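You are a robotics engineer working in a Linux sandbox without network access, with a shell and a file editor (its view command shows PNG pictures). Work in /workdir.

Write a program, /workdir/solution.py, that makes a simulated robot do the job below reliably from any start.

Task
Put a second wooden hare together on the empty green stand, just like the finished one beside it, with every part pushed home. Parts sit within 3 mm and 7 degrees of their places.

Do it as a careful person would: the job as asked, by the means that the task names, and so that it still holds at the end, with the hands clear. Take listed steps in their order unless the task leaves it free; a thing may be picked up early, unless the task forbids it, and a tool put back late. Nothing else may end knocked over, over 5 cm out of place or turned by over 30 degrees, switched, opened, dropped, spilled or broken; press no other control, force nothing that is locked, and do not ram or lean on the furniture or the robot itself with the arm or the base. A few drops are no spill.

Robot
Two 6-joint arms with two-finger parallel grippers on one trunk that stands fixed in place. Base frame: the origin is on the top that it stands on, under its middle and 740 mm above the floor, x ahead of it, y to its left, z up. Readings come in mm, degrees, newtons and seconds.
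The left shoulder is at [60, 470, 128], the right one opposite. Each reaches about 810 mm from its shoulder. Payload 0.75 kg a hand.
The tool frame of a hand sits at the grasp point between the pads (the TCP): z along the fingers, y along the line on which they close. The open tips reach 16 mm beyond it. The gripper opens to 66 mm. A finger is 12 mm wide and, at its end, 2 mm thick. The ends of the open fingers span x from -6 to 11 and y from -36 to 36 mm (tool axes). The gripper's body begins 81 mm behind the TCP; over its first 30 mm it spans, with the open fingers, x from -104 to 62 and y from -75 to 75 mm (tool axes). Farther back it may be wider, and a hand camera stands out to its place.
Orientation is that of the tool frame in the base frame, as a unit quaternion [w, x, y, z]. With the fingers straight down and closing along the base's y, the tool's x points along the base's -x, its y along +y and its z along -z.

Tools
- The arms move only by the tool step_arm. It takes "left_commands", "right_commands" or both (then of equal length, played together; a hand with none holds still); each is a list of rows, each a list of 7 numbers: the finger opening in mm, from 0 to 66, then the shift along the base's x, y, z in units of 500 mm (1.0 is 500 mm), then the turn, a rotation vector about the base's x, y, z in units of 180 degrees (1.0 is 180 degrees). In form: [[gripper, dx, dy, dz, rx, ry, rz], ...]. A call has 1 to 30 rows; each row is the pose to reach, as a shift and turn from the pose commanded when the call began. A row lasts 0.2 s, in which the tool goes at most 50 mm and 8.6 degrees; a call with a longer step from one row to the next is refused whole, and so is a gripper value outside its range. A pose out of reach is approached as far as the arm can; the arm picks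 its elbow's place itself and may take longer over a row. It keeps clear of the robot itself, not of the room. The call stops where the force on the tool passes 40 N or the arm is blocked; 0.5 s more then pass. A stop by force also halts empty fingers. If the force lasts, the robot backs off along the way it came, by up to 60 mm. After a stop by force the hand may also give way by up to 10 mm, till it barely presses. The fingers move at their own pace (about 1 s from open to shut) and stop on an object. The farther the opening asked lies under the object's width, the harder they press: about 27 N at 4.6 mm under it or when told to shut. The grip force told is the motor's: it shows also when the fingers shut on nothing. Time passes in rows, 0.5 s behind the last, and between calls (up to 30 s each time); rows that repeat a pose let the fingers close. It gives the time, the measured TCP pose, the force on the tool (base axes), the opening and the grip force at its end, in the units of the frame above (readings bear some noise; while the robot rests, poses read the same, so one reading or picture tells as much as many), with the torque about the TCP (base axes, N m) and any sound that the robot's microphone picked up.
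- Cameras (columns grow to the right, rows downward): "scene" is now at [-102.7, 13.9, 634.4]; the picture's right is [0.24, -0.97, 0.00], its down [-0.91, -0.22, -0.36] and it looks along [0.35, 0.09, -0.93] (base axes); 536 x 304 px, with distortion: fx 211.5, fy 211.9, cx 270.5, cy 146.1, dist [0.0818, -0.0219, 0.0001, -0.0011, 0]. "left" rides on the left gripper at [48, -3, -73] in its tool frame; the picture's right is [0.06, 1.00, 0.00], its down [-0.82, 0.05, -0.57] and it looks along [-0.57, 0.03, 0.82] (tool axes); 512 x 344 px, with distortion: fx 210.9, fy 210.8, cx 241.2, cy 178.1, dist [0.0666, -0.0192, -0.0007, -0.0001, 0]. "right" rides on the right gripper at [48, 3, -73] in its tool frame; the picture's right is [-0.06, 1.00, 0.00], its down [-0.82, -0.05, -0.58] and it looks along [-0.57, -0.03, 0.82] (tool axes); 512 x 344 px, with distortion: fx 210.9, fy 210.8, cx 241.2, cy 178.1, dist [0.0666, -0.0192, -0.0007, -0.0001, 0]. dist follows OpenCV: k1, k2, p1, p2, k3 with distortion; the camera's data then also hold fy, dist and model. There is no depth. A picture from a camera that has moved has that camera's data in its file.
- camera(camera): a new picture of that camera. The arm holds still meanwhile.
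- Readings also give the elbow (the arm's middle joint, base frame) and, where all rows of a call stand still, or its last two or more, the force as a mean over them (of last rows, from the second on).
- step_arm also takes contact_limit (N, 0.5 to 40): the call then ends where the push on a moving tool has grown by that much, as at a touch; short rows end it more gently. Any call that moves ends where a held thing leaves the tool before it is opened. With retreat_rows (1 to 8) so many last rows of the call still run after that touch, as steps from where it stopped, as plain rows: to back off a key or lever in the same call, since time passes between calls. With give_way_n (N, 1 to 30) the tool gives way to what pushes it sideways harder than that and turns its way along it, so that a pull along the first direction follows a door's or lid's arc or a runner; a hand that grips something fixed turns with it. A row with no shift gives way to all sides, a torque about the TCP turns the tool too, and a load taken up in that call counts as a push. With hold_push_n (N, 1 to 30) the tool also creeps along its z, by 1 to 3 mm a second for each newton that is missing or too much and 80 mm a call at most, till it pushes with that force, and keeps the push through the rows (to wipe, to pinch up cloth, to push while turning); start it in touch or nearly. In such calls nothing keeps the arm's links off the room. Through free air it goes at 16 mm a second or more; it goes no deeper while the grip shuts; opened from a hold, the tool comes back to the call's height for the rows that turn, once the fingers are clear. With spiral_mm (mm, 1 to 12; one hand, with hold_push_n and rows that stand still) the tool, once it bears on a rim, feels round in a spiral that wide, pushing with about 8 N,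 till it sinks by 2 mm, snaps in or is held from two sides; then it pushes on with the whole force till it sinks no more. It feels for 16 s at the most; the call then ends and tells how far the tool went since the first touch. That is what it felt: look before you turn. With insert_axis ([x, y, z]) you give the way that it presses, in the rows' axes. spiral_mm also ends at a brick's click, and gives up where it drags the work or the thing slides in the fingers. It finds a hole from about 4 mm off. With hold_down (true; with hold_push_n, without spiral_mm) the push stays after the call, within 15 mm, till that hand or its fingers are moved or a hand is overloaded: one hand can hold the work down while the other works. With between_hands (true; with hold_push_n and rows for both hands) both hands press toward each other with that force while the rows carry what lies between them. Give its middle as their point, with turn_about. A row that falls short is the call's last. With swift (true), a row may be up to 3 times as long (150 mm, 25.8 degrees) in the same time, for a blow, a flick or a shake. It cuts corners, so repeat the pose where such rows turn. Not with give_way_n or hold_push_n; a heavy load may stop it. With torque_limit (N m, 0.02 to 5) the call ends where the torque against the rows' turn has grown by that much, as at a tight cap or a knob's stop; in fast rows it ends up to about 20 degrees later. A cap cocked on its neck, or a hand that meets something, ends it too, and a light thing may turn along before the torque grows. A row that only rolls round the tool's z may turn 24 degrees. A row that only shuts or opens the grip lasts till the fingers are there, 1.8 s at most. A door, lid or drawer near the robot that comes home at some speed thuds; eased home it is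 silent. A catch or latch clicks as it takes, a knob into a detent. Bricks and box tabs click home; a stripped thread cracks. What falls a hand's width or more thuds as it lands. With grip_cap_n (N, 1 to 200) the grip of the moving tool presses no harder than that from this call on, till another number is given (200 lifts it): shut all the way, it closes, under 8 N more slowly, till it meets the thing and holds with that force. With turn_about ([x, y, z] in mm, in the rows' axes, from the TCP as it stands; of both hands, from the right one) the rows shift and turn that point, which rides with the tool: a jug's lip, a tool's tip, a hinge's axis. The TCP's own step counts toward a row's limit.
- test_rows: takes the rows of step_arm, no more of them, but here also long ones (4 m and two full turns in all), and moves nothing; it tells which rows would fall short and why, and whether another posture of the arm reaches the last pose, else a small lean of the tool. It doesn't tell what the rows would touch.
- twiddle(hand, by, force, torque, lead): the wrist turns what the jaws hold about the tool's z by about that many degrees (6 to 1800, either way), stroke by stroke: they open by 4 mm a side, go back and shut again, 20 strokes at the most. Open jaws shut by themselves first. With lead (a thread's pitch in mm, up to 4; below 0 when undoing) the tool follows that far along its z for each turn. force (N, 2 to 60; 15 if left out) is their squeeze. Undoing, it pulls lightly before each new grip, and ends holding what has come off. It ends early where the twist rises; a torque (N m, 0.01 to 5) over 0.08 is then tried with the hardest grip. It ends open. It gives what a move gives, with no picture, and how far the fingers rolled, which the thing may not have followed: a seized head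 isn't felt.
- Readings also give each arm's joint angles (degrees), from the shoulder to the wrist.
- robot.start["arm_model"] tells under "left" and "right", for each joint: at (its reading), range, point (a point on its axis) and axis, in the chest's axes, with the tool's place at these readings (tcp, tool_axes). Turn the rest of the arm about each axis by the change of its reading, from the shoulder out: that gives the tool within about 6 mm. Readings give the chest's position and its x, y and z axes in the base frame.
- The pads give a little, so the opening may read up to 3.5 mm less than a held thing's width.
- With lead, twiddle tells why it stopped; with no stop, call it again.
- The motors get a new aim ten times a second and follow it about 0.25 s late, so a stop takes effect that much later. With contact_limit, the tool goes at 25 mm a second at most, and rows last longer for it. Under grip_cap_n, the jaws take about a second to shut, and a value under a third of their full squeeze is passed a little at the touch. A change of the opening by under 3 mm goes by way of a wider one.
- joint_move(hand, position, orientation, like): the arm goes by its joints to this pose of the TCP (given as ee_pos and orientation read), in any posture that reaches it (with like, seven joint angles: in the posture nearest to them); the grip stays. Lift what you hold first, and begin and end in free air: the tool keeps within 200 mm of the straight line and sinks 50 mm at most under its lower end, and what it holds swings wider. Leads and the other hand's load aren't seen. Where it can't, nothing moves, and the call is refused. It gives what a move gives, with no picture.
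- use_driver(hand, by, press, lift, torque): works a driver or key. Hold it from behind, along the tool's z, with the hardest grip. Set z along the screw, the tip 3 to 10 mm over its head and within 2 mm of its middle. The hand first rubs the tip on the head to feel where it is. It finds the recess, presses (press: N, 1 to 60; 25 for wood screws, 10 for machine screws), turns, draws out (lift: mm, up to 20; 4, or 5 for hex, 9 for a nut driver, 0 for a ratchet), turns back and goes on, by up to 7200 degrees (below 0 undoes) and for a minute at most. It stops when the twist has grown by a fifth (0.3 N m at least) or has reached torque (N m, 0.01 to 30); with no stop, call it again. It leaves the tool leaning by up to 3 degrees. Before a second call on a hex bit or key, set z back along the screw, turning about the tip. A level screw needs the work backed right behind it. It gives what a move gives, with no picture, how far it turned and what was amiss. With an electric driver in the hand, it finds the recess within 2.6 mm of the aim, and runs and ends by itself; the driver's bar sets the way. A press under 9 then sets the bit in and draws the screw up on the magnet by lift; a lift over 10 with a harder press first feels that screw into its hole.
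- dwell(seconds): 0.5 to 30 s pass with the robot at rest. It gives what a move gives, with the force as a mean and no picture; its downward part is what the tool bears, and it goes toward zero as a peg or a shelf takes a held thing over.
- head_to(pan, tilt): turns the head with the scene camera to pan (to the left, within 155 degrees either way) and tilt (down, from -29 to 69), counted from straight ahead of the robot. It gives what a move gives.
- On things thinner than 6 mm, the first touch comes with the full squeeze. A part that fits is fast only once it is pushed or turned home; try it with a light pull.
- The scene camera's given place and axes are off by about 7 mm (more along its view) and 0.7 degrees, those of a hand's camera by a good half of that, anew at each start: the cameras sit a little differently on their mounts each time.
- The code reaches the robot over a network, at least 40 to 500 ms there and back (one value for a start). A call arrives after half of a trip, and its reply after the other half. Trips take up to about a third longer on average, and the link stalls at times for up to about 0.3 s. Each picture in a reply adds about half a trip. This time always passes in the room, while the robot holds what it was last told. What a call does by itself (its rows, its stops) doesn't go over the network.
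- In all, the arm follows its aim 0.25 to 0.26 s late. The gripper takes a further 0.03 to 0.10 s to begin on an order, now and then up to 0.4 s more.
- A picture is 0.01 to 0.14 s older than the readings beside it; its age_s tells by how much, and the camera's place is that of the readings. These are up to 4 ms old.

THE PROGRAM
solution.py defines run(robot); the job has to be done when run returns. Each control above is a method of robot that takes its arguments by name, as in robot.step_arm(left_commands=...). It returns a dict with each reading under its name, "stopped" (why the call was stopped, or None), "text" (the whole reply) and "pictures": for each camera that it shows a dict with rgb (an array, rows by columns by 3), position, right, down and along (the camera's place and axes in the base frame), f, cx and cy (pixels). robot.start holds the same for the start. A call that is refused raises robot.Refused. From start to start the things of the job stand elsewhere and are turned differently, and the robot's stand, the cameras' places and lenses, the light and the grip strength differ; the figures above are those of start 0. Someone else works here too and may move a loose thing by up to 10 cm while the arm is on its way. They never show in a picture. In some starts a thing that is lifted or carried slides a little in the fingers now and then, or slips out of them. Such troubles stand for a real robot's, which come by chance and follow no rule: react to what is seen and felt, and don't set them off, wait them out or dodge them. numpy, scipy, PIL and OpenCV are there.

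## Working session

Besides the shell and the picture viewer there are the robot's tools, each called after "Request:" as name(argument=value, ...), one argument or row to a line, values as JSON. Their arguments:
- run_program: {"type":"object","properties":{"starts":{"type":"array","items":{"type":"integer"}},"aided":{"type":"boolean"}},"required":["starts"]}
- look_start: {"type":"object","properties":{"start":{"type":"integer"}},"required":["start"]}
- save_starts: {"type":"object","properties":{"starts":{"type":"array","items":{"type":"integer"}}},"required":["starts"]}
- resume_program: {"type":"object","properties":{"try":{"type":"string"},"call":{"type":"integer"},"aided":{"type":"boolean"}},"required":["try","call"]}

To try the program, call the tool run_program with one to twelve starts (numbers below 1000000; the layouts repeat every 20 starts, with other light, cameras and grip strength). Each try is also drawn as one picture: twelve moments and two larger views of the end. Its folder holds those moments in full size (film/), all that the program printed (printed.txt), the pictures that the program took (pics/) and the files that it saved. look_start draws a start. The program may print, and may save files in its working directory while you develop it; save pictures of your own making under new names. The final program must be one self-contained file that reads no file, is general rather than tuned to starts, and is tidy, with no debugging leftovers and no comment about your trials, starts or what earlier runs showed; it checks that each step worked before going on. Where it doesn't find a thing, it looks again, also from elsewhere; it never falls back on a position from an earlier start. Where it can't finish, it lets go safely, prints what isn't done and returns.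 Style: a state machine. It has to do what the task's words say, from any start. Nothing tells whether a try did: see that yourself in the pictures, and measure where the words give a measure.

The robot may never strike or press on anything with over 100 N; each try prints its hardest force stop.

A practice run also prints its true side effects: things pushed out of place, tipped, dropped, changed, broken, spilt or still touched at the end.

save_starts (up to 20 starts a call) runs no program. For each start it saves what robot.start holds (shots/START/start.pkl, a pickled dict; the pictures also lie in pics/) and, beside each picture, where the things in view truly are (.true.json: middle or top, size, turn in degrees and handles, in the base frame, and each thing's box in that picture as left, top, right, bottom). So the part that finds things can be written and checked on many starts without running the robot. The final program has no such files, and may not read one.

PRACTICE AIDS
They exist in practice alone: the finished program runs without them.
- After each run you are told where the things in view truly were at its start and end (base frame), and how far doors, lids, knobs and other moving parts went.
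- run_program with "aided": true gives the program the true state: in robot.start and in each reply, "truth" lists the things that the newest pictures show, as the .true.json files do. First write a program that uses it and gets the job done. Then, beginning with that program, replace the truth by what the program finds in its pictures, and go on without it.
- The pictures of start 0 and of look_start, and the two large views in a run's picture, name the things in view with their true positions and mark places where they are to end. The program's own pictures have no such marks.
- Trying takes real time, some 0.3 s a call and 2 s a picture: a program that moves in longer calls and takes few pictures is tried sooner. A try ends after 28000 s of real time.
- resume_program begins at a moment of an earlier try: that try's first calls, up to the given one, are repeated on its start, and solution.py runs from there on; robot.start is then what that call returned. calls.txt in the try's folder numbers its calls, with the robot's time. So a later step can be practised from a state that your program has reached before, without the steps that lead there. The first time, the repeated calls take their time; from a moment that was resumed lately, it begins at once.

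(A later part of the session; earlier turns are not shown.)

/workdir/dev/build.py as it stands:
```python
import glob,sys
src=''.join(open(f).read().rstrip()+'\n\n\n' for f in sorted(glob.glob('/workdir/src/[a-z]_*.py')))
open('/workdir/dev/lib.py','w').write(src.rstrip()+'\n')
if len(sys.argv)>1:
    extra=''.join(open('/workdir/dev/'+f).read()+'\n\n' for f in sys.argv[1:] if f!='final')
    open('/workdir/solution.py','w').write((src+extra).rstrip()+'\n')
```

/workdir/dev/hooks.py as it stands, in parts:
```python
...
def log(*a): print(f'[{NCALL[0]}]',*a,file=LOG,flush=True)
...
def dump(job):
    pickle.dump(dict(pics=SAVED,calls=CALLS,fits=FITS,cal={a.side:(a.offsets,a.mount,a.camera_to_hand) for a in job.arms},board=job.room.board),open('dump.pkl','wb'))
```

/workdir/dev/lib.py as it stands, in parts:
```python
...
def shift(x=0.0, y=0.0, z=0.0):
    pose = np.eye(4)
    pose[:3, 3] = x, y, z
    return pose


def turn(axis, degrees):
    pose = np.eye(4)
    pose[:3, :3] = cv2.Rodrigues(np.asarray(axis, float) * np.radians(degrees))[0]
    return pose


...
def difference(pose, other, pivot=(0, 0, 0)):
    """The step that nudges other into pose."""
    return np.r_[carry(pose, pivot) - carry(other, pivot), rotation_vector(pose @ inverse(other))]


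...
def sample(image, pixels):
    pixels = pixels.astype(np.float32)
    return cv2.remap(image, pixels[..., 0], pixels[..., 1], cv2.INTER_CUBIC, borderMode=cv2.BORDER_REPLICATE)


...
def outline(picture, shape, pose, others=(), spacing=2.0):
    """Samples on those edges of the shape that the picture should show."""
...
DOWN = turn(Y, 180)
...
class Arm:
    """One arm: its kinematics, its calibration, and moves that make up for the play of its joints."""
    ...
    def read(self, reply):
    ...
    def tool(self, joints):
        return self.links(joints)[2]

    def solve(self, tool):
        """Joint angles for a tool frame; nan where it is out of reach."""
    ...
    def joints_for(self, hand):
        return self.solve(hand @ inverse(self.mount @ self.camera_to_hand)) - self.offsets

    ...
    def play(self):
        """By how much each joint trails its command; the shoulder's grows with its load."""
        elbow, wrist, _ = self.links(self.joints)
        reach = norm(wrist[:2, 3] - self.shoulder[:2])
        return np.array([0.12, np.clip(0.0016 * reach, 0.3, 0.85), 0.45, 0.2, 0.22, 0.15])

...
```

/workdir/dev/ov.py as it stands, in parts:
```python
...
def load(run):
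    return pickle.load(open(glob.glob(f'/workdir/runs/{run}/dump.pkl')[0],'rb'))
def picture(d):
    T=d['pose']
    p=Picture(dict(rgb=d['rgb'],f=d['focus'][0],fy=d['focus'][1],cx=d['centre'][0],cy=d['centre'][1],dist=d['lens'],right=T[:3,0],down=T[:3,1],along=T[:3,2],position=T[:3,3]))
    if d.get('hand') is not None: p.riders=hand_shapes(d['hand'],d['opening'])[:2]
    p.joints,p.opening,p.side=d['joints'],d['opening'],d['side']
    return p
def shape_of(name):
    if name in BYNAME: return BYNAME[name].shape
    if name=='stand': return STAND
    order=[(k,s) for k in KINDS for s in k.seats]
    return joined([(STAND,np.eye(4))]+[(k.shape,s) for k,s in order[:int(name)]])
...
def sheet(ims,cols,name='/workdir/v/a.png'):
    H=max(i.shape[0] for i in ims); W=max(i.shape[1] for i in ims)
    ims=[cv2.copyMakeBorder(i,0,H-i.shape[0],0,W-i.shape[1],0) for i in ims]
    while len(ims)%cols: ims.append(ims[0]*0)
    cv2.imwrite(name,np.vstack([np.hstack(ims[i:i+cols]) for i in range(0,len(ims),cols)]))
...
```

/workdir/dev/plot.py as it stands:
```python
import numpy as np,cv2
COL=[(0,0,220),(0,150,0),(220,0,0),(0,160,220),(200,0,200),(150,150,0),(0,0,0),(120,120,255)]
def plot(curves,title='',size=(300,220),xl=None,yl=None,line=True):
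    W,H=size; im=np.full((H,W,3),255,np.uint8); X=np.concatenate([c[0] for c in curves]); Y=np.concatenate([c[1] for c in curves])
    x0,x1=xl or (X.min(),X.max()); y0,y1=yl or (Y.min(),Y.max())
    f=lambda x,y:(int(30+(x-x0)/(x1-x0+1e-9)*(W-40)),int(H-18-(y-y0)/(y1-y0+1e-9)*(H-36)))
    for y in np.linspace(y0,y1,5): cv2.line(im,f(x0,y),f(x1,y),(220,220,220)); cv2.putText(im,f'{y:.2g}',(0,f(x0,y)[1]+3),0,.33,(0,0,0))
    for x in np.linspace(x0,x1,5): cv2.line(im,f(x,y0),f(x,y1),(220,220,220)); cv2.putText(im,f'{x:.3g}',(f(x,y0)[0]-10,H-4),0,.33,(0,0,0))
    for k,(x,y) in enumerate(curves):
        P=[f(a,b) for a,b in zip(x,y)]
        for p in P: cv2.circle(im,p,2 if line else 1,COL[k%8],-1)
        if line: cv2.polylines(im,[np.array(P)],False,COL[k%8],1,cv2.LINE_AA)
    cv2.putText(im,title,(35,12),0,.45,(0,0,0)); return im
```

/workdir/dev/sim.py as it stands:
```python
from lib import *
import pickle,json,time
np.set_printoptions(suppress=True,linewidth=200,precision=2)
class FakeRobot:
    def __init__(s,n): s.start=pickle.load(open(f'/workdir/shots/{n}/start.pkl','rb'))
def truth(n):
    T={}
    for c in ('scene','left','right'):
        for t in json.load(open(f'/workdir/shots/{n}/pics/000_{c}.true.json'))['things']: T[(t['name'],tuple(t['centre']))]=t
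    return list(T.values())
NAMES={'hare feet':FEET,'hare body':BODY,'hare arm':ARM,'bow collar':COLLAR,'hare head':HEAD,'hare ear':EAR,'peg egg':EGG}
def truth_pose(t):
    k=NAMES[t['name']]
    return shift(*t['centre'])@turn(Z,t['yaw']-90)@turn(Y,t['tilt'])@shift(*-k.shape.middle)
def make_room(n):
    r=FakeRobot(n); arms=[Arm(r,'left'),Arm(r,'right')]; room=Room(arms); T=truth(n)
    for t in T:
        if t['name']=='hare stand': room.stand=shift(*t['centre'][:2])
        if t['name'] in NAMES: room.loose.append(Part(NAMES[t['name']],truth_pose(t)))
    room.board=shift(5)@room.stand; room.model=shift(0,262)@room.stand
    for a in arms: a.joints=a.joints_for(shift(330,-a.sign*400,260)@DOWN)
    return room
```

Request:
run_program(
  starts=[21,22,23,24],
  aided=true,
)

```text
start 21: the program ran to its end; ended at 239 s after 113 calls; force stops 0; side effects: none; picture: runs/011_start21/film.png
truly, at the start (base frame, mm): hare feet middle [86.0, 114.0, 5.0], turned 179.0 degrees; hare body middle [446.0, -227.0, 22.0], turned -115.0 degrees; hare arm middle [297.0, -193.0, 26.0], turned -107.0 degrees; hare arm middle [168.0, 201.0, 26.0], turned -62.0 degrees; bow collar middle [393.0, 127.0, 4.0], turned 12.0 degrees; hare head middle [182.0, -50.0, 23.0], turned -147.0 degrees; hare ear middle [200.0, 178.0, 39.0], turned 90.0 degrees; hare ear middle [200.0, 230.0, 39.0], turned 90.0 degrees; peg egg middle [380.0, -36.0, 22.0], turned 117.0 degrees; finished wooden hare middle [240.0, 332.0, 98.0], turned 90.0 degrees; hare stand middle [240.0, 70.0, 27.0], turned 90.0 degrees; project board middle [245.0, 70.0, 10.0], turned 90.0 degrees
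truly, at the end (base frame, mm): hare feet middle [86.0, 114.0, 5.0], turned 179.0 degrees; hare body middle [446.0, -227.0, 22.0], turned -115.0 degrees; hare arm middle [297.0, -193.0, 26.0], turned -107.0 degrees; hare arm middle [168.0, 201.0, 26.0], turned -62.0 degrees; bow collar middle [393.0, 127.0, 4.0], turned 12.0 degrees; hare head middle [182.0, -50.0, 23.0], turned -147.0 degrees; hare ear middle [200.0, 178.0, 39.0], turned 90.0 degrees; hare ear middle [200.0, 230.0, 39.0], turned 90.0 degrees; peg egg middle [380.0, -36.0, 22.0], turned 117.0 degrees; hare stand middle [240.0, 70.0, 27.0], turned 90.0 degrees; project board middle [245.0, 70.0, 10.0], turned 90.0 degrees; finished wooden hare middle [240.0, 332.0, 98.0], turned 90.0 degrees

start 22: the program ran to its end; ended at 246 s after 113 calls; force stops 0; side effects: none; picture: runs/011_start22/film.png
truly, at the start (base frame, mm): hare feet middle [305.0, -138.0, 11.0], turned -40.0 degrees; hare body middle [330.0, -293.0, 48.0], turned -154.0 degrees; hare arm middle [397.0, -69.0, 20.0], turned -87.0 degrees; hare arm middle [168.0, 138.0, 26.0], turned -34.0 degrees; bow collar middle [402.0, -116.0, 4.0], turned -178.0 degrees; hare head middle [208.0, -265.0, 23.0], turned -45.0 degrees; hare ear middle [200.0, 128.0, 39.0], turned 90.0 degrees; hare ear middle [200.0, 180.0, 39.0], turned 90.0 degrees; peg egg middle [104.0, 173.0, 22.0], turned 16.0 degrees; finished wooden hare middle [240.0, 282.0, 98.0], turned 90.0 degrees; hare stand middle [240.0, 20.0, 27.0], turned 90.0 degrees; project board middle [245.0, 20.0, 10.0], turned 90.0 degrees
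truly, at the end (base frame, mm): hare feet middle [305.0, -138.0, 11.0], turned -40.0 degrees; hare body middle [330.0, -293.0, 48.0], turned -154.0 degrees; hare arm middle [397.0, -69.0, 20.0], turned -87.0 degrees; hare arm middle [168.0, 138.0, 26.0], turned -34.0 degrees; bow collar middle [402.0, -116.0, 4.0], turned -178.0 degrees; hare head middle [208.0, -265.0, 23.0], turned -45.0 degrees; hare ear middle [200.0, 128.0, 39.0], turned 90.0 degrees; hare ear middle [200.0, 180.0, 39.0], turned 90.0 degrees; peg egg middle [104.0, 173.0, 22.0], turned 16.0 degrees; finished wooden hare middle [240.0, 282.0, 98.0], turned 90.0 degrees; hare stand middle [240.0, 20.0, 27.0], turned 90.0 degrees; project board middle [245.0, 20.0, 10.0], turned 90.0 degrees

start 23: the program ran to its end; ended at 231 s after 113 calls; force stops 0; side effects: none; picture: runs/011_start23/film.png
truly, at the start (base frame, mm): hare feet middle [294.0, 73.0, 10.0], turned 30.0 degrees; hare body middle [2.0, -199.0, 28.0], turned -60.0 degrees; hare arm middle [218.0, -342.0, 9.0], turned -5.0 degrees; hare arm middle [74.0, -116.0, 20.0], turned 22.0 degrees; bow collar middle [198.0, -102.0, 10.0], turned -7.0 degrees; hare head middle [305.0, -259.0, 20.0], turned 28.0 degrees; hare ear middle [150.0, 128.0, 39.0], turned 90.0 degrees; hare ear middle [150.0, 180.0, 39.0], turned 90.0 degrees; peg egg middle [327.0, -34.0, 22.0], turned 165.0 degrees; hare stand middle [190.0, 20.0, 27.0], turned 90.0 degrees; project board middle [195.0, 20.0, 10.0], turned 90.0 degrees; finished wooden hare middle [190.0, 282.0, 98.0], turned 90.0 degrees
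truly, at the end (base frame, mm): hare feet middle [294.0, 73.0, 10.0], turned 30.0 degrees; hare body middle [2.0, -199.0, 28.0], turned -60.0 degrees; hare arm middle [218.0, -342.0, 9.0], turned -5.0 degrees; hare arm middle [74.0, -116.0, 20.0], turned 22.0 degrees; bow collar middle [198.0, -102.0, 10.0], turned -7.0 degrees; hare head middle [305.0, -259.0, 20.0], turned 28.0 degrees; hare ear middle [150.0, 128.0, 39.0], turned 90.0 degrees; hare ear middle [150.0, 180.0, 39.0], turned 90.0 degrees; peg egg middle [327.0, -34.0, 22.0], turned 165.0 degrees; finished wooden hare middle [190.0, 282.0, 98.0], turned 90.0 degrees; hare stand middle [190.0, 20.0, 27.0], turned 90.0 degrees; project board middle [195.0, 20.0, 10.0], turned 90.0 degrees

start 24: the program ran to its end; ended at 235 s after 113 calls; force stops 0; side effects: none; picture: runs/011_start24/film.png
truly, at the start (base frame, mm): hare feet middle [149.0, -312.0, 10.0], turned 109.0 degrees; hare body middle [52.0, -120.0, 42.0], turned -100.0 degrees; hare arm middle [369.0, -125.0, 20.0], turned 48.0 degrees; hare arm middle [329.0, 39.0, 20.0], turned 103.0 degrees; bow collar middle [241.0, -125.0, 10.0], turned -110.0 degrees; hare head middle [298.0, -26.0, 21.0], turned -54.0 degrees; hare ear middle [150.0, 128.0, 39.0], turned 90.0 degrees; hare ear middle [150.0, 180.0, 39.0], turned 90.0 degrees; peg egg middle [326.0, 254.0, 22.0], turned 170.0 degrees; hare stand middle [190.0, 20.0, 27.0], turned 90.0 degrees; project board middle [195.0, 20.0, 10.0], turned 90.0 degrees; finished wooden hare middle [190.0, 282.0, 98.0], turned 90.0 degrees
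truly, at the end (base frame, mm): hare feet middle [149.0, -312.0, 10.0], turned 109.0 degrees; hare body middle [52.0, -120.0, 42.0], turned -100.0 degrees; hare arm middle [369.0, -125.0, 20.0], turned 48.0 degrees; hare arm middle [329.0, 39.0, 20.0], turned 103.0 degrees; bow collar middle [241.0, -125.0, 10.0], turned -110.0 degrees; hare head middle [298.0, -26.0, 21.0], turned -54.0 degrees; hare ear middle [150.0, 128.0, 39.0], turned 90.0 degrees; hare ear middle [150.0, 180.0, 39.0], turned 90.0 degrees; peg egg middle [326.0, 254.0, 22.0], turned 170.0 degrees; finished wooden hare middle [190.0, 282.0, 98.0], turned 90.0 degrees; hare stand middle [190.0, 20.0, 27.0], turned 90.0 degrees; project board middle [195.0, 20.0, 10.0], turned 90.0 degrees
```

```bash
cd /workdir/dev; cat > an7.py <<'E'
import pickle,glob,numpy as np,sys
np.set_printoptions(suppress=True,linewidth=200,precision=2)
R=[]
for f in sorted(glob.glob(f'/workdir/runs/{sys.argv[1]}*/r.pkl')):
    for r in pickle.load(open(f,'rb')): r['run']=f.split('/')[-2][4:]; R.append(r)
for m in dict.fromkeys(r['m'] for r in R):
    A=[r for r in R if r['m']==m and r['t']>1]
    e=np.array([r['joints']-r['want'] for r in A]); x=np.array([r['err'] for r in A])
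    print(f'{m:6}','joint sd',e.std(0),'hand rms',np.sqrt((x**2).mean(0)),'p90 lat',np.percentile(np.hypot(x[:,0],x[:,1]),90).round(2))
E
python an7.py 011
```

```text
one    joint sd [0.17 0.21 0.23 0.19 0.25 0.24] hand rms [0.84 0.68 1.07 0.23 0.2  0.19] p90 lat 1.6
slow   joint sd [0.2  0.21 0.26 0.18 0.26 0.28] hand rms [1.04 0.81 1.17 0.28 0.2  0.25] p90 lat 1.97
d1     joint sd [0.15 0.32 0.23 0.13 0.17 0.21] hand rms [1.07 1.13 1.72 0.28 0.16 0.15] p90 lat 2.28
d2     joint sd [0.12 0.2  0.26 0.11 0.18 0.21] hand rms [0.85 0.96 1.26 0.21 0.14 0.17] p90 lat 1.94
d3     joint sd [0.15 0.18 0.27 0.12 0.19 0.22] hand rms [0.95 1.02 1.45 0.25 0.16 0.18] p90 lat 2.19
d4     joint sd [0.18 0.21 0.32 0.14 0.23 0.25] hand rms [1.06 1.1  1.43 0.19 0.14 0.17] p90 lat 2.23
d5     joint sd [0.14 0.21 0.25 0.12 0.18 0.2 ] hand rms [0.88 0.92 1.42 0.22 0.16 0.16] p90 lat 1.95
```

```bash
cd /workdir/dev; cat > an8.py <<'E'
import pickle,glob,numpy as np,sys
from plot import *
np.set_printoptions(suppress=True,linewidth=200,precision=2)
ims=[]
for run,side in (('21','left'),('22','right')):
  R=[r for r in pickle.load(open(f'/workdir/runs/011_start{run}/r.pkl','rb')) if r['side']==side]
  for what in (0,1):
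    row=[]
    for j in range(6):
        if what==0: row.append(plot([(np.arange(len(R)),np.array([r['joints'][j]-r['cmd'][j] for r in R]))],f'{run}{side} q{j+1} read-cmd',(260,220)))
        else: row.append(plot([(np.array([r['cmd'][j] for r in R if r['m']==m]),np.array([r['joints'][j]-r['cmd'][j] for r in R if r['m']==m])) for m in ('d1','d2','d3','d4','d5')],f'vs cmd',(260,220),line=False))
    ims.append(np.hstack(row))
cv2.imwrite('/workdir/v/a.png',np.vstack(ims))
E
python an8.py
```

```text
(no output)
```

View /workdir/v/a.png

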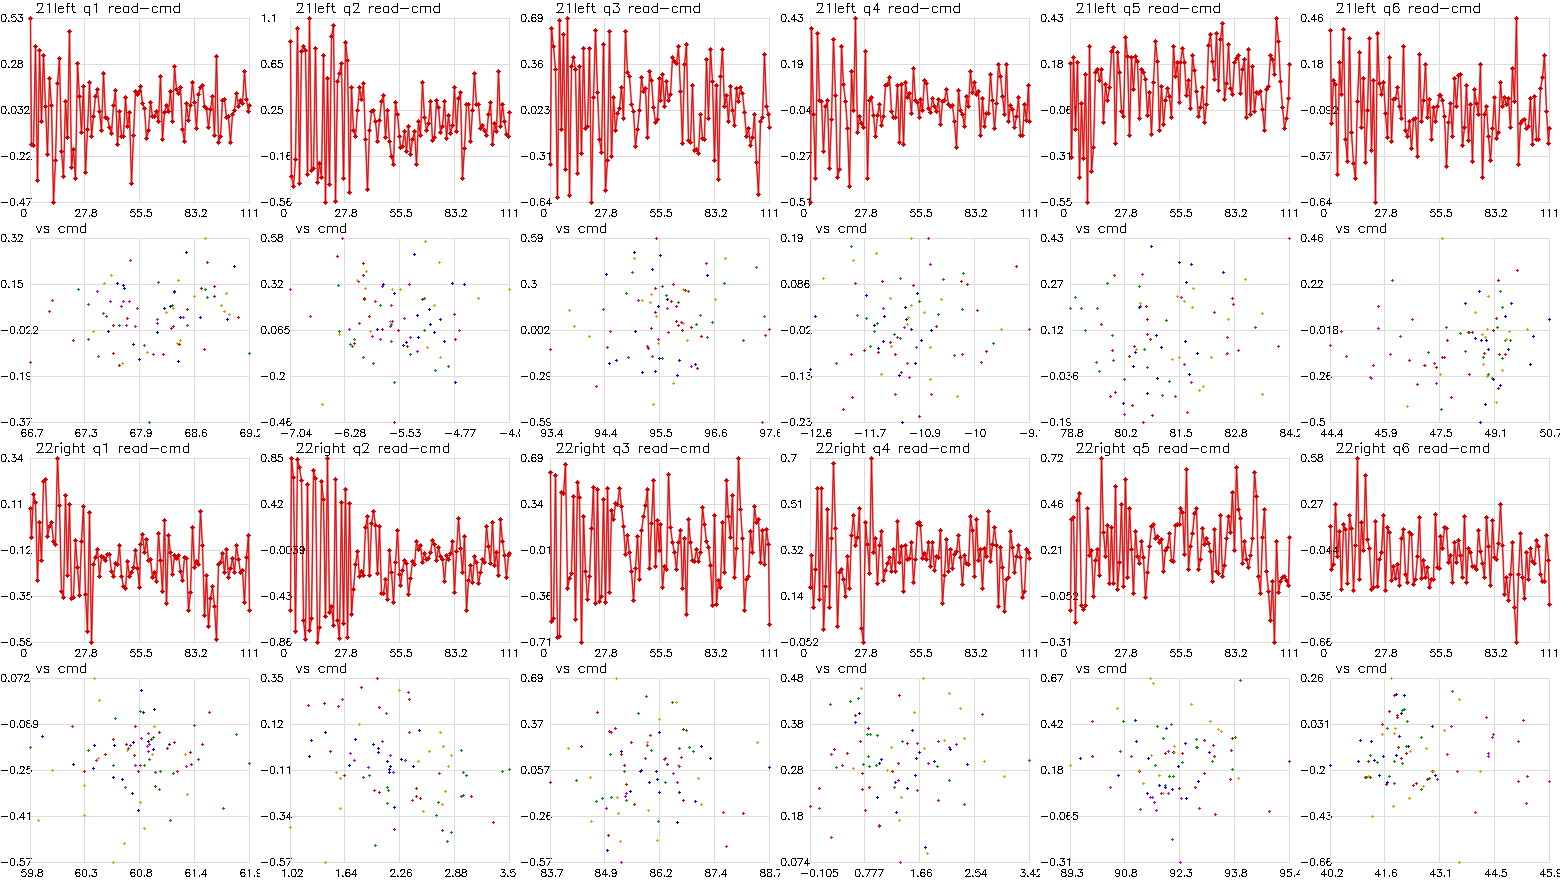

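```bash
cd /workdir/dev; cat > an9.py <<'E'
from sim import *
import glob
E=[];Q=[]
for f in sorted(glob.glob('/workdir/runs/011*/r.pkl')):
  for side in ('left','right'):
    a=Arm(FakeRobot(0),side)
    R=[r for r in pickle.load(open(f,'rb')) if r['side']==side]
    for m in ('d2','d3','d4','d5'):
        A=[r for r in R if r['m']==m]
        e=np.array([difference(a.tool(r['joints']),a.tool(r['cmd'])) for r in A]); q=np.array([r['joints']-r['cmd'] for r in A])
        E.append(e-e.mean(0)); Q.append(q-q.mean(0))
E=np.array(E); Q=np.vstack(Q)
print('cart sd',np.vstack(E).std(0)); print(np.corrcoef(np.vstack(E).T)); print('joint sd',Q.std(0)); print(np.corrcoef(Q.T))
print('lag1',[(E[:,1:,j]*E[:,:-1,j]).mean()/E[:,:,j].var() for j in range(6)])
from scipy.stats import kurtosis
print(kurtosis(np.vstack(E)))
E
python an9.py
```

```text
cart sd [0.65 0.72 0.97 0.14 0.1  0.12]
[[ 1.    0.01  0.06  0.12 -0.2   0.06]
 [ 0.01  1.    0.02  0.25 -0.04  0.04]
 [ 0.06  0.02  1.   -0.03 -0.5  -0.06]
 [ 0.12  0.25 -0.03  1.   -0.12 -0.03]
 [-0.2  -0.04 -0.5  -0.12  1.    0.08]
 [ 0.06  0.04 -0.06 -0.03  0.08  1.  ]]
joint sd [0.11 0.15 0.2  0.08 0.14 0.16]
[[ 1.    0.03 -0.05 -0.34  0.12  0.65]
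 [ 0.03  1.   -0.54  0.03  0.2   0.03]
 [-0.05 -0.54  1.   -0.03 -0.6  -0.01]
 [-0.34  0.03 -0.03  1.   -0.02 -0.29]
 [ 0.12  0.2  -0.6  -0.02  1.    0.06]
 [ 0.65  0.03 -0.01 -0.29  0.06  1.  ]]
lag1 [np.float64(-0.007310180937580441), np.float64(0.08646776001938966), np.float64(-0.07418220434072868), np.float64(-0.2041768127246968), np.float64(-0.1583803301389045), np.float64(-0.07601493028414114)]
[ 0.36  0.06  0.58  0.06  0.22 -0.32]
```

```bash
cd /workdir/dev; cat > e7.py <<'E'
def run(robot):
    arms=[Arm(robot,'left'),Arm(robot,'right')]; R=[]; rng=np.random.default_rng(1)
    cmd={a.side:a.joints.copy() for a in arms}
    def send(name,t,paths,**kw):
        before={a.side:a.joints for a in arms}
        for a in arms:
            o=a.tool(cmd[a.side]); rows=[difference(a.tool(q),o)*(np.abs(q-cmd[a.side]).max()>0) for q in paths[a.side]]
            kw[a.side+'_commands']=[[66.,*map(float,np.r_[r[:3]/500,r[3:]/180])] for r in rows]; cmd[a.side]=paths[a.side][-1]
        r=robot.step_arm(**kw)
        for a in arms:
            a.read(r); R.append(dict(m=name,t=t,side=a.side,moved=difference(a.tool(a.joints),a.tool(before[a.side])),dq=a.joints-before[a.side],joints=a.joints,cmd=cmd[a.side],off=difference(a.tool(a.joints),a.tool(cmd[a.side])),force=a.force,stop=r['stopped']))
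    H={'left':shift(230,150,230)@turn(Z,-20)@DOWN@turn(Y,-15),'right':shift(230,-150,230)@turn(Z,20)@DOWN}
    goal={a.side:a.joints_for(H[a.side]) for a in arms}
    send('go',0,{a.side:[cmd[a.side]+(goal[a.side]-cmd[a.side])*(i+1)/16 for i in range(16)] for a in arms})
    def dz(a,z): return a.solve(shift(z=z)@a.tool(cmd[a.side]))
    def dith(name,t,n): send(name,t,{a.side:[cmd[a.side]+a.play()*x for x in [1.6,1.6,-1.3,-1.3,1,1,-.7,-.7]+[0]*n] for a in arms})
    dith('d',0,1)
    for t in range(10): send('zero1',t,{a.side:[cmd[a.side]] for a in arms})
    for t in range(8): send('zero5',t,{a.side:[cmd[a.side]]*5 for a in arms})
    for t in range(10): send('tiny',t,{a.side:[dz(a,.02*(-1)**t)] for a in arms})
    for t in range(10): dith('dith+4',t,4)
    send('pre',0,{a.side:[dz(a,-12)] for a in arms})
    for t in range(12): send('down1',t,{a.side:[dz(a,-2)] for a in arms})
    for t in range(12): send('down6',t,{a.side:[dz(a,-2*(k+1)/6) for k in range(6)] for a in arms})
    for t in range(12): send('down1+4',t,{a.side:[dz(a,-2)]*5 for a in arms})
    for t in range(12): send('downcl',t,{a.side:[dz(a,-2)] for a in arms},contact_limit=30)
    pickle.dump(R,open('r.pkl','wb'))
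E
python build.py hooks.py e7.py
cat > an10.py <<'E'
import pickle,glob,numpy as np,sys
np.set_printoptions(suppress=True,linewidth=200,precision=2)
R=[]
for f in sorted(glob.glob(f'/workdir/runs/{sys.argv[1]}*/r.pkl')):
    for r in pickle.load(open(f,'rb')): r['run']=f.split('/')[-2][4:]+r['side']; R.append(r)
for m in dict.fromkeys(r['m'] for r in R):
    A=[r for r in R if r['m']==m and r['t']>0]
    if not A: continue
    def sd(key):
        G=[np.array([r[key] for r in A if r['run']==u]) for u in {r['run'] for r in A}]
        return np.vstack([g-g.mean(0) for g in G]).std(0)
    print(f'{m:8}','moved sd',sd('moved'),'off sd',sd('off'),'dq',sd('dq'),'F',sd('force'),{r['stop'] for r in A})
E
```

```text
(no output)
```

Request:
run_program(
  starts=[25,26],
  aided=true,
)

```text
start 25: the program ran to its end; ended at 138 s after 89 calls; force stops 0; side effects: none; picture: runs/012_start25/film.png
truly, at the start (base frame, mm): hare feet middle [144.0, -279.0, 11.0], turned 16.0 degrees; hare body middle [368.0, 85.0, 22.0], turned -151.0 degrees; hare arm middle [72.0, -94.0, 9.0], turned -101.0 degrees; hare arm middle [48.0, 178.0, 20.0], turned -56.0 degrees; bow collar middle [171.0, -178.0, 10.0], turned -88.0 degrees; hare head middle [331.0, -201.0, 17.0], turned -126.0 degrees; hare ear middle [150.0, 128.0, 39.0], turned 90.0 degrees; hare ear middle [150.0, 180.0, 39.0], turned 90.0 degrees; peg egg middle [244.0, -120.0, 28.0], turned 42.0 degrees; finished wooden hare middle [190.0, 282.0, 98.0], turned 90.0 degrees
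truly, at the end (base frame, mm): hare feet middle [144.0, -279.0, 11.0], turned 16.0 degrees; hare body middle [368.0, 85.0, 22.0], turned -151.0 degrees; hare arm middle [72.0, -94.0, 9.0], turned -101.0 degrees; hare arm middle [48.0, 178.0, 20.0], turned -56.0 degrees; bow collar middle [171.0, -178.0, 10.0], turned -88.0 degrees; hare head middle [331.0, -201.0, 17.0], turned -126.0 degrees; hare ear middle [150.0, 128.0, 39.0], turned 90.0 degrees; hare ear middle [150.0, 180.0, 39.0], turned 90.0 degrees; peg egg middle [244.0, -120.0, 28.0], turned 42.0 degrees; finished wooden hare middle [190.0, 282.0, 98.0], turned 90.0 degrees; hare stand middle [190.0, 20.0, 27.0], turned 90.0 degrees; project board middle [195.0, 20.0, 10.0], turned 90.0 degrees

start 26: the program ran to its end; ended at 160 s after 89 calls; force stops 0; side effects: none; picture: runs/012_start26/film.png
truly, at the start (base frame, mm): hare feet middle [358.0, 30.0, 8.0], turned 139.0 degrees; hare body middle [97.0, 145.0, 42.0], turned -50.0 degrees; hare arm middle [339.0, -236.0, 26.0], turned -125.0 degrees; hare arm middle [104.0, 52.0, 9.0], turned -92.0 degrees; bow collar middle [201.0, -117.0, 10.0], turned 158.0 degrees; hare head middle [282.0, -104.0, 23.0], turned -96.0 degrees; hare ear middle [200.0, 128.0, 39.0], turned 90.0 degrees; hare ear middle [200.0, 180.0, 39.0], turned 90.0 degrees; peg egg middle [115.0, 263.0, 22.0], turned 107.0 degrees; finished wooden hare middle [240.0, 282.0, 98.0], turned 90.0 degrees; hare stand middle [240.0, 20.0, 27.0], turned 90.0 degrees; project board middle [245.0, 20.0, 10.0], turned 90.0 degrees
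truly, at the end (base frame, mm): hare feet middle [358.0, 30.0, 8.0], turned 139.0 degrees; hare body middle [97.0, 145.0, 42.0], turned -50.0 degrees; hare arm middle [104.0, 52.0, 9.0], turned -92.0 degrees; bow collar middle [201.0, -117.0, 10.0], turned 158.0 degrees; hare head middle [282.0, -104.0, 23.0], turned -96.0 degrees; hare ear middle [200.0, 128.0, 39.0], turned 90.0 degrees; hare ear middle [200.0, 180.0, 39.0], turned 90.0 degrees; peg egg middle [115.0, 263.0, 22.0], turned 107.0 degrees; finished wooden hare middle [240.0, 282.0, 98.0], turned 90.0 degrees; hare stand middle [240.0, 20.0, 27.0], turned 90.0 degrees; project board middle [245.0, 20.0, 10.0], turned 90.0 degrees
```

```bash
cd /workdir/dev; python an10.py 012
```

```text
zero1    moved sd [0.03 0.04 0.04 0.02 0.01 0.  ] off sd [0.04 0.06 0.08 0.03 0.03 0.01] dq [0.01 0.02 0.02 0.01 0.03 0.01] F [0.18 0.22 0.19] {None}
zero5    moved sd [0.03 0.04 0.05 0.04 0.02 0.05] off sd [0.05 0.04 0.1  0.04 0.03 0.06] dq [0.02 0.03 0.04 0.03 0.06 0.05] F [0.13 0.23 0.11] {None}
tiny     moved sd [0.02 0.02 0.03 0.02 0.02 0.02] off sd [0.03 0.02 0.05 0.02 0.03 0.03] dq [0.01 0.01 0.02 0.02 0.02 0.03] F [0.16 0.17 0.16] {None}
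dith+4   moved sd [0.62 0.93 0.92 0.16 0.15 0.08] off sd [0.49 0.65 0.65 0.11 0.1  0.08] dq [0.12 0.19 0.24 0.09 0.2  0.13] F [0.6  1.16 0.86] {None}
down1    moved sd [0.17 0.3  0.7  0.11 0.06 0.06] off sd [0.17 0.29 0.66 0.09 0.06 0.05] dq [0.03 0.05 0.13 0.04 0.11 0.07] F [0.51 0.51 0.5 ] {None}
down6    moved sd [0.22 0.31 0.75 0.07 0.07 0.06] off sd [0.18 0.26 0.78 0.11 0.06 0.06] dq [0.04 0.05 0.15 0.07 0.13 0.08] F [0.45 0.56 0.49] {None}
down1+4  moved sd [0.22 0.43 0.57 0.1  0.05 0.07] off sd [0.18 0.34 0.46 0.08 0.05 0.06] dq [0.04 0.06 0.12 0.06 0.11 0.1 ] F [0.15 0.29 0.16] {None}
downcl   moved sd [0.23 0.43 0.41 0.06 0.05 0.06] off sd [0.18 0.34 0.35 0.05 0.04 0.06] dq [0.04 0.08 0.12 0.05 0.09 0.09] F [0.59 0.48 0.48] {None}
```

```bash
cd /workdir
for f in runs/010_*/log.txt; do echo $f; awk '/== /{k=$3} / down /{d=1} /   seen/{if(d){print "  ",k,$0; d=0}}' $f | sed 's/\[[0-9]*\] *seen//' ; done
```

```text
runs/010_start14/log.txt
   feet  [ 0.03 -0.26  0.43  0.22  0.11 -0.2 ]
   egg  [ 0.51  0.3  -0.58  1.01 -0.31 -1.12]
runs/010_start17/log.txt
   feet  [-0.06  0.05  0.84 -0.1  -0.59 -0.44]
   egg  [ 0.85 -0.39  0.58 -0.53  0.16 -0.57]
runs/010_start19/log.txt
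   feet  [-0.02  0.03  0.73  0.16 -0.26 -0.05]
   egg  [ 0.5   0.4   0.56  0.12 -0.16 -0.35]
   body  [-1.35  0.02  2.2  -0.23 -1.   -0.13]
   arm  [ 2.92 -5.93  3.24  0.79 -0.12  0.57]
   arm  [ 0.27  1.03 -1.4  -0.51 -0.11 -0.37]
   collar  [ 1.37 -1.79  0.18  0.64  0.02  0.35]
   head  [-1.36 -0.6   0.23  0.52  0.29  0.26]
   ear  [ 0.23 -0.63  1.1  -1.04 -0.4  -0.45]
   ear  [-0.24  0.85 -0.71  0.01  0.17 -0.18]
runs/010_start2/log.txt
   feet  [-0.11 -0.06  0.6  -0.21  0.1  -0.04]
   egg  [ 0.64  0.83 -0.37 -0.54  0.14 -0.28]
   body  [-1.43 -0.09  2.14  0.01 -0.21 -0.4 ]
   arm  [ 0.42 -0.95 -1.05 -0.11  0.07 -0.15]
   arm  [-0.02 -0.19  0.94 -0.02 -0.34  0.37]
   collar  [ 0.13  0.53 -0.64  0.28 -0.94 -0.2 ]
   head  [ 0.33  0.22  0.3   0.22 -0.   -0.08]
runs/010_start7/log.txt
   feet  [ 0.14  0.28  0.12 -0.45 -0.31 -0.06]
   egg  [ 0.32  0.1  -0.74  0.09 -0.35 -0.01]
   body  [ 1.48 -1.28  9.71  0.28  6.03 -0.76]
   arm  [-0.21 -0.23 -0.1  -0.24  0.26  0.03]
   arm  [ 0.32  1.02 -0.24  0.04 -0.17  0.6 ]
   collar  [-0.7  -0.58  2.44  0.42  0.    0.09]
   head  [-0.7   0.06  0.32  0.32 -0.38  0.1 ]
   ear  [ 0.37 -0.17  0.37 -0.84  0.16 -0.25]
   ear  [-2.72  1.41 -3.81  0.3  -0.07 -0.74]
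runs/010_start9/log.txt
   feet  [-0.12 -0.06  0.45  0.18 -0.16 -0.09]
   body  [-5.64  1.05 11.21 -0.58  0.63 -1.02]
   arm  [ 0.52  0.09 -0.48  0.36 -0.64  0.74]
   arm  [ 0.34  0.67  0.23 -0.85 -0.37 -0.28]
```

```bash
cd /workdir; grep -n -A14 '== ear' runs/010_start19/log.txt | cut -c1-170 | head -40; grep -B3 -A14 '== ear' runs/010_start7/log.txt | cut -c1-170 | tail -22; cd dev; python ov.py 3 010_start19 138f 139f 140f 141f 142f 143f
```

```text
366:[431] == ear left 0.0 open 24 [142.6 183.   18.5] h0.5 t0.0 t 445.2
367-[433]   loose ear pic[139] s0.45 n89 [143.7 183.2  18.7] h5.4 t0.3 moved [ 1.1  0.3  0.2  0.2 -0.2  4.9]
368-[435]   loose ear pic[139, 140] s0.43 n200 [144.2 183.2  18.6] h9.1 t0.8 moved [ 0.5  0.  -0.1  0.1 -0.4  3.6]
369-[442] at grasp 0.7258868771613486 [ 0.05  0.26  0.59 -0.04 -0.5  -0.19]
370-[443] closed 4.9 of 6 33.3 [-0.91 -0.2   0.42 -0.22 -0.35 -0.4 ]
371-[444]   grip ear pic[141] s0.39 n112 [143.  182.9  18.6] h8.0 t0.1 moved [-1.2 -0.3  0.1 -0.3  0.8 -1.1]
372-[444]    in hand vs plan [ 0.08 -0.08  0.33  1.24  0.1   0.37]
373-[446]   held ear pic[142] s0.33 n112 [143.5 190.8  40.6] h7.7 t1.9 moved [ 0.1 -0.1  0.  -0.1 -0.3 -0. ]
374-[448]   hare 7 pic[143] s0.17 n291 [190.6  79.6  -0.3] h1.8 t0.2 moved [ 2.6  1.7  0.2  0.2 -0.2 -0.2]
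375-[448]   held ear pic[143] s0.48 n114 [180.5  60.1 169.2] h2.4 t0.4 moved [ 0.3  0.2  0.5  1.3 -0.3  0. ]
376-[454]   hare 7 pic[144] s0.16 n355 [190.5  79.8  -0.4] h1.8 t0.0 moved [-0.1  0.2 -0.1  0.   0.2  0. ]
377-[454]   held ear pic[144] s0.44 n113 [180.4  70.  150.9] h1.9 t0.6 moved [ 0.  -0.1  0.1 -0.2  0.   0. ]
378-[454] align 0.66 [-0.5  -0.13  0.81 -0.59  0.18  0.08]
379-[455] probe [ 0.91 -2.   -0.45 -1.16 -0.39  0.16] F [ 0.18 -2.35  9.8 ]
380-[456]   hare 7 pic[145] s0.17 n348 [190.   82.5  -0.6] h1.5 t0.2 moved [-0.5  2.7 -0.3 -0.   0.2 -0.3]
--
421:[493] == ear left 0.2 open 24 [142.2 235.   18.5] h0.5 t0.0 t 586.0
422-[495]   loose ear pic[159] s0.35 n63 [139.6 242.1  18.5] h2.7 t0.1 moved [-2.6  7.2 -0.  -0.1 -0.1  2.2]
423-[497]   loose ear pic[159, 160] s0.29 n148 [139.5 242.1  18.5] h3.7 t0.1 moved [-0.1  0.   0.1  0.  -0.1  1. ]
424-[504] at grasp 0.5272218486270093 [ 0.25 -0.53  0.37 -0.13  0.03 -0.19]
425-[505] closed 4.8 of 6 33.4 [ 0.14 -0.29  0.44 -0.13  0.22 -0.36]
426-[506]   grip ear pic[161] s0.25 n85 [139.4 242.   18.7] h3.5 t0.6 moved [-0.1 -0.2  0.1  0.1  0.7 -0.3]
427-[506]    in hand vs plan [ 0.1   0.05  0.31  0.49  0.24 -0.07]
428-[508]   held ear pic[162] s0.30 n85 [140.1 241.7  46.2] h3.0 t0.5 moved [ 0.   0.   0.1 -0.1  0.1 -0.5]
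429-[510]   hare 8 pic[163] s0.56 n420 [190.2  87.5  -0.5] h1.4 t0.3 moved [-0.7 -0.3 -0.5 -0.1  0.2 -0.1]
430-[510]   held ear pic[163] s0.37 n72 [179.2  96.9 164. ] h0.7 t0.2 moved [ 0.   0.1 -0.   0.2 -0.1 -0.6]
431-[520]   hare 8 pic[164] s0.55 n438 [190.1  87.2  -0.6] h1.4 t0.3 moved [-0.1 -0.3 -0.  -0.  -0.   0. ]
432-[520]   held ear pic[164] s0.43 n58 [180.6  97.9 150.3] h1.1 t0.3 moved [ 0.   0.1 -0.1  0.2 -0.  -0.1]
433-[520] align 0.79 [ 0.33  0.77  0.35  0.08  0.05 -0.3 ]
434-[522]   hare 8 pic[165] s0.56 n442 [190.3  87.5  -0.6] h1.2 t0.3 moved [ 0.2  0.3 -0.1  0.1 -0.  -0.2]
435-[522]   held ear pic[165] s0.42 n57 [180.5  97.3 150.1] h1.2 t0.3 moved [ 0.   0.1 -0.   0.1 -0.  -0.1]
[391] align 0.85 [-0.29  0.63  0.61 -0.12  0.01 -0.12]
[392] probe [-0.15  1.09 -5.99 -0.02  0.12  0.14] F [-0.38  0.97  0.92]
[393]   hare 7 pic[115] s0.40 n360 [248.7  19.6  -0.5] h-2.6 t0.3 moved [ 0.   0.2 -0.  -0.  -0.1 -0.3]
--
[399] relaxed [-0.04 -2.02  0.04 -1.52 -0.55 -0.77] F [ 0.2 -1.2  4.9]
[402]   hare 7 pic[118] s0.44 n317 [249.1  19.5  -0.4] h-2.8 t0.2 moved [ 0.5  0.3 -0.1 -0.3 -0.2 -0.9]
[402]   check ear pic[118] s0.63 n57 [238.3  11.  137. ] h-2.3 t0.6 moved [-0.1  0.1  0.3  0.3 -0.5  0.6]
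[403] == ear left 0.2 open 24 [202.1 180.1  18.5] h-0.2 t0.0 t 438.9
[405]   loose ear pic[119] s0.24 n67 [202.5 183.1  18.5] h7.9 t0.2 moved [ 0.4  3.  -0.   0.  -0.2  8.2]
[407]   loose ear pic[119, 120] s0.19 n156 [202.3 182.7  18.3] h8.6 t0.2 moved [-0.2 -0.3 -0.1 -0.  -0.   0.7]
[415] at grasp 1.1547569234615918 [-0.92 -0.17  0.87 -0.62  0.18  0.04]
[416] closed 5.0 of 6 23.8 [-0.87 -0.93  1.45 -0.86  0.09 -0.2 ]
[417]   grip ear pic[121] s0.19 n88 [201.7 181.5  18.9] h8.7 t1.7 moved [-0.6 -1.2  0.5 -1.4 -0.7  0.1]
[417]    in hand vs plan [ 0.21  0.02  0.93 -0.71 -0.68 -0.28]
[419]   held ear pic[122] s0.19 n88 [201.4 183.4  43.5] h8.9 t0.7 moved [-0.2  0.1  0.   0.1  0.3  0. ]
[421]   hare 8 pic[123] s0.04 n451 [251.   18.5   0. ] h-3.3 t0.0 moved [ 1.9 -0.9  0.4  0.1  0.1 -0.5]
[421]   held ear pic[123] s0.32 n68 [241.6  24.4 164. ] h-3.1 t1.1 moved [-0.2 -0.1  0.  -0.4  0.3 -0.5]
[431]   hare 8 pic[124] s0.08 n450 [252.5  17.4  -0.1] h-1.8 t0.1 moved [ 1.5 -1.2 -0.2  0.   0.1  1.5]
[431]   held ear pic[124] s0.37 n64 [241.7  28.8 150. ] h-3.6 t0.8 moved [-0.  -0.  -0.  -0.2 -0.  -0.1]
[431] align 0.64 [-1.13  1.49 -0.38 -0.59 -0.56 -1.79]
[440]   hare 8 pic[125] s0.08 n452 [253.6  15.9   0. ] h-0.1 t0.1 moved [ 1.1 -1.4  0.2  0.1  0.   1.8]
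[440]   held ear pic[125] s0.36 n64 [242.6  27.2 151. ] h-2.2 t1.4 moved [-0.  -0.  -0.  -0.   0.  -0.1]
```

View /workdir/v/a.png

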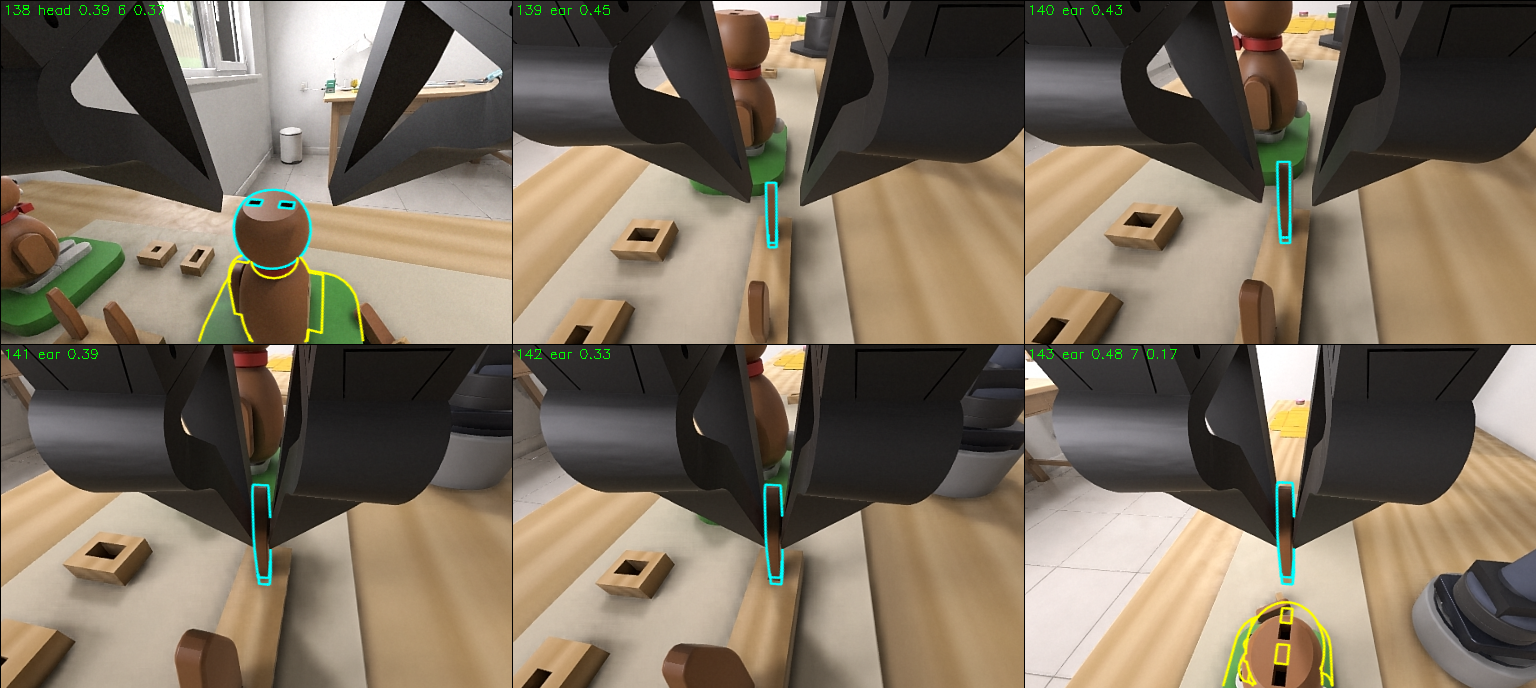

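```bash
cd /workdir
cd dev; cat > an11.py <<'E'
from ov import *
from plot import plot
import plot as pl
pl.COL[:]=[(0,170,0),(0,0,255),(20,60,130),(60,190,230),(190,190,190),(255,100,0),(0,0,0),(255,120,255)]
ims=[]
for run in ('010_start19','010_start2','010_start7','010_start9','009_start17','010_start14'):
    D=load(run)
    for side in ('left','right'):
        S={k:[np.zeros((0,3))] for k in range(8)}
        for f in D['fits'][::2]:
            if f['score']<.25 or D['pics'][f['pics'][-1]]['side']!=side or f['tag'] in('cal','PULLED'): continue
            p=picture(D['pics'][f['pics'][-1]]); o=outline(p,shape_of(f['name']),f['pose'],(),9)
            if not len(o.points): continue
            c=sample(cv2.GaussianBlur(p.image,(0,0),.7),(o.pixels-2.5*o.normals)[None])[0]
            for k in range(8): S[k].append(c[o.inner==k])
        cur=[]
        for k in range(8):
            L=np.log(np.vstack(S[k]).clip(0)+6); L=L[np.random.permutation(len(L))[:250]]
            cur.append((L[:,0]-L[:,1],L[:,1]-L[:,2],L.mean(1)))
        ims.append(np.hstack([plot([(a,b) for a,b,c in cur],run[4:]+side+' a,b',(260,240),(-.8,1.4),(-.6,1),False),plot([(a,c) for a,b,c in cur],'a,L',(260,240),(-.8,1.4),(2,5.6),False)]))
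sheet(ims,3)
E
python an11.py
```

```text
(no output)
```

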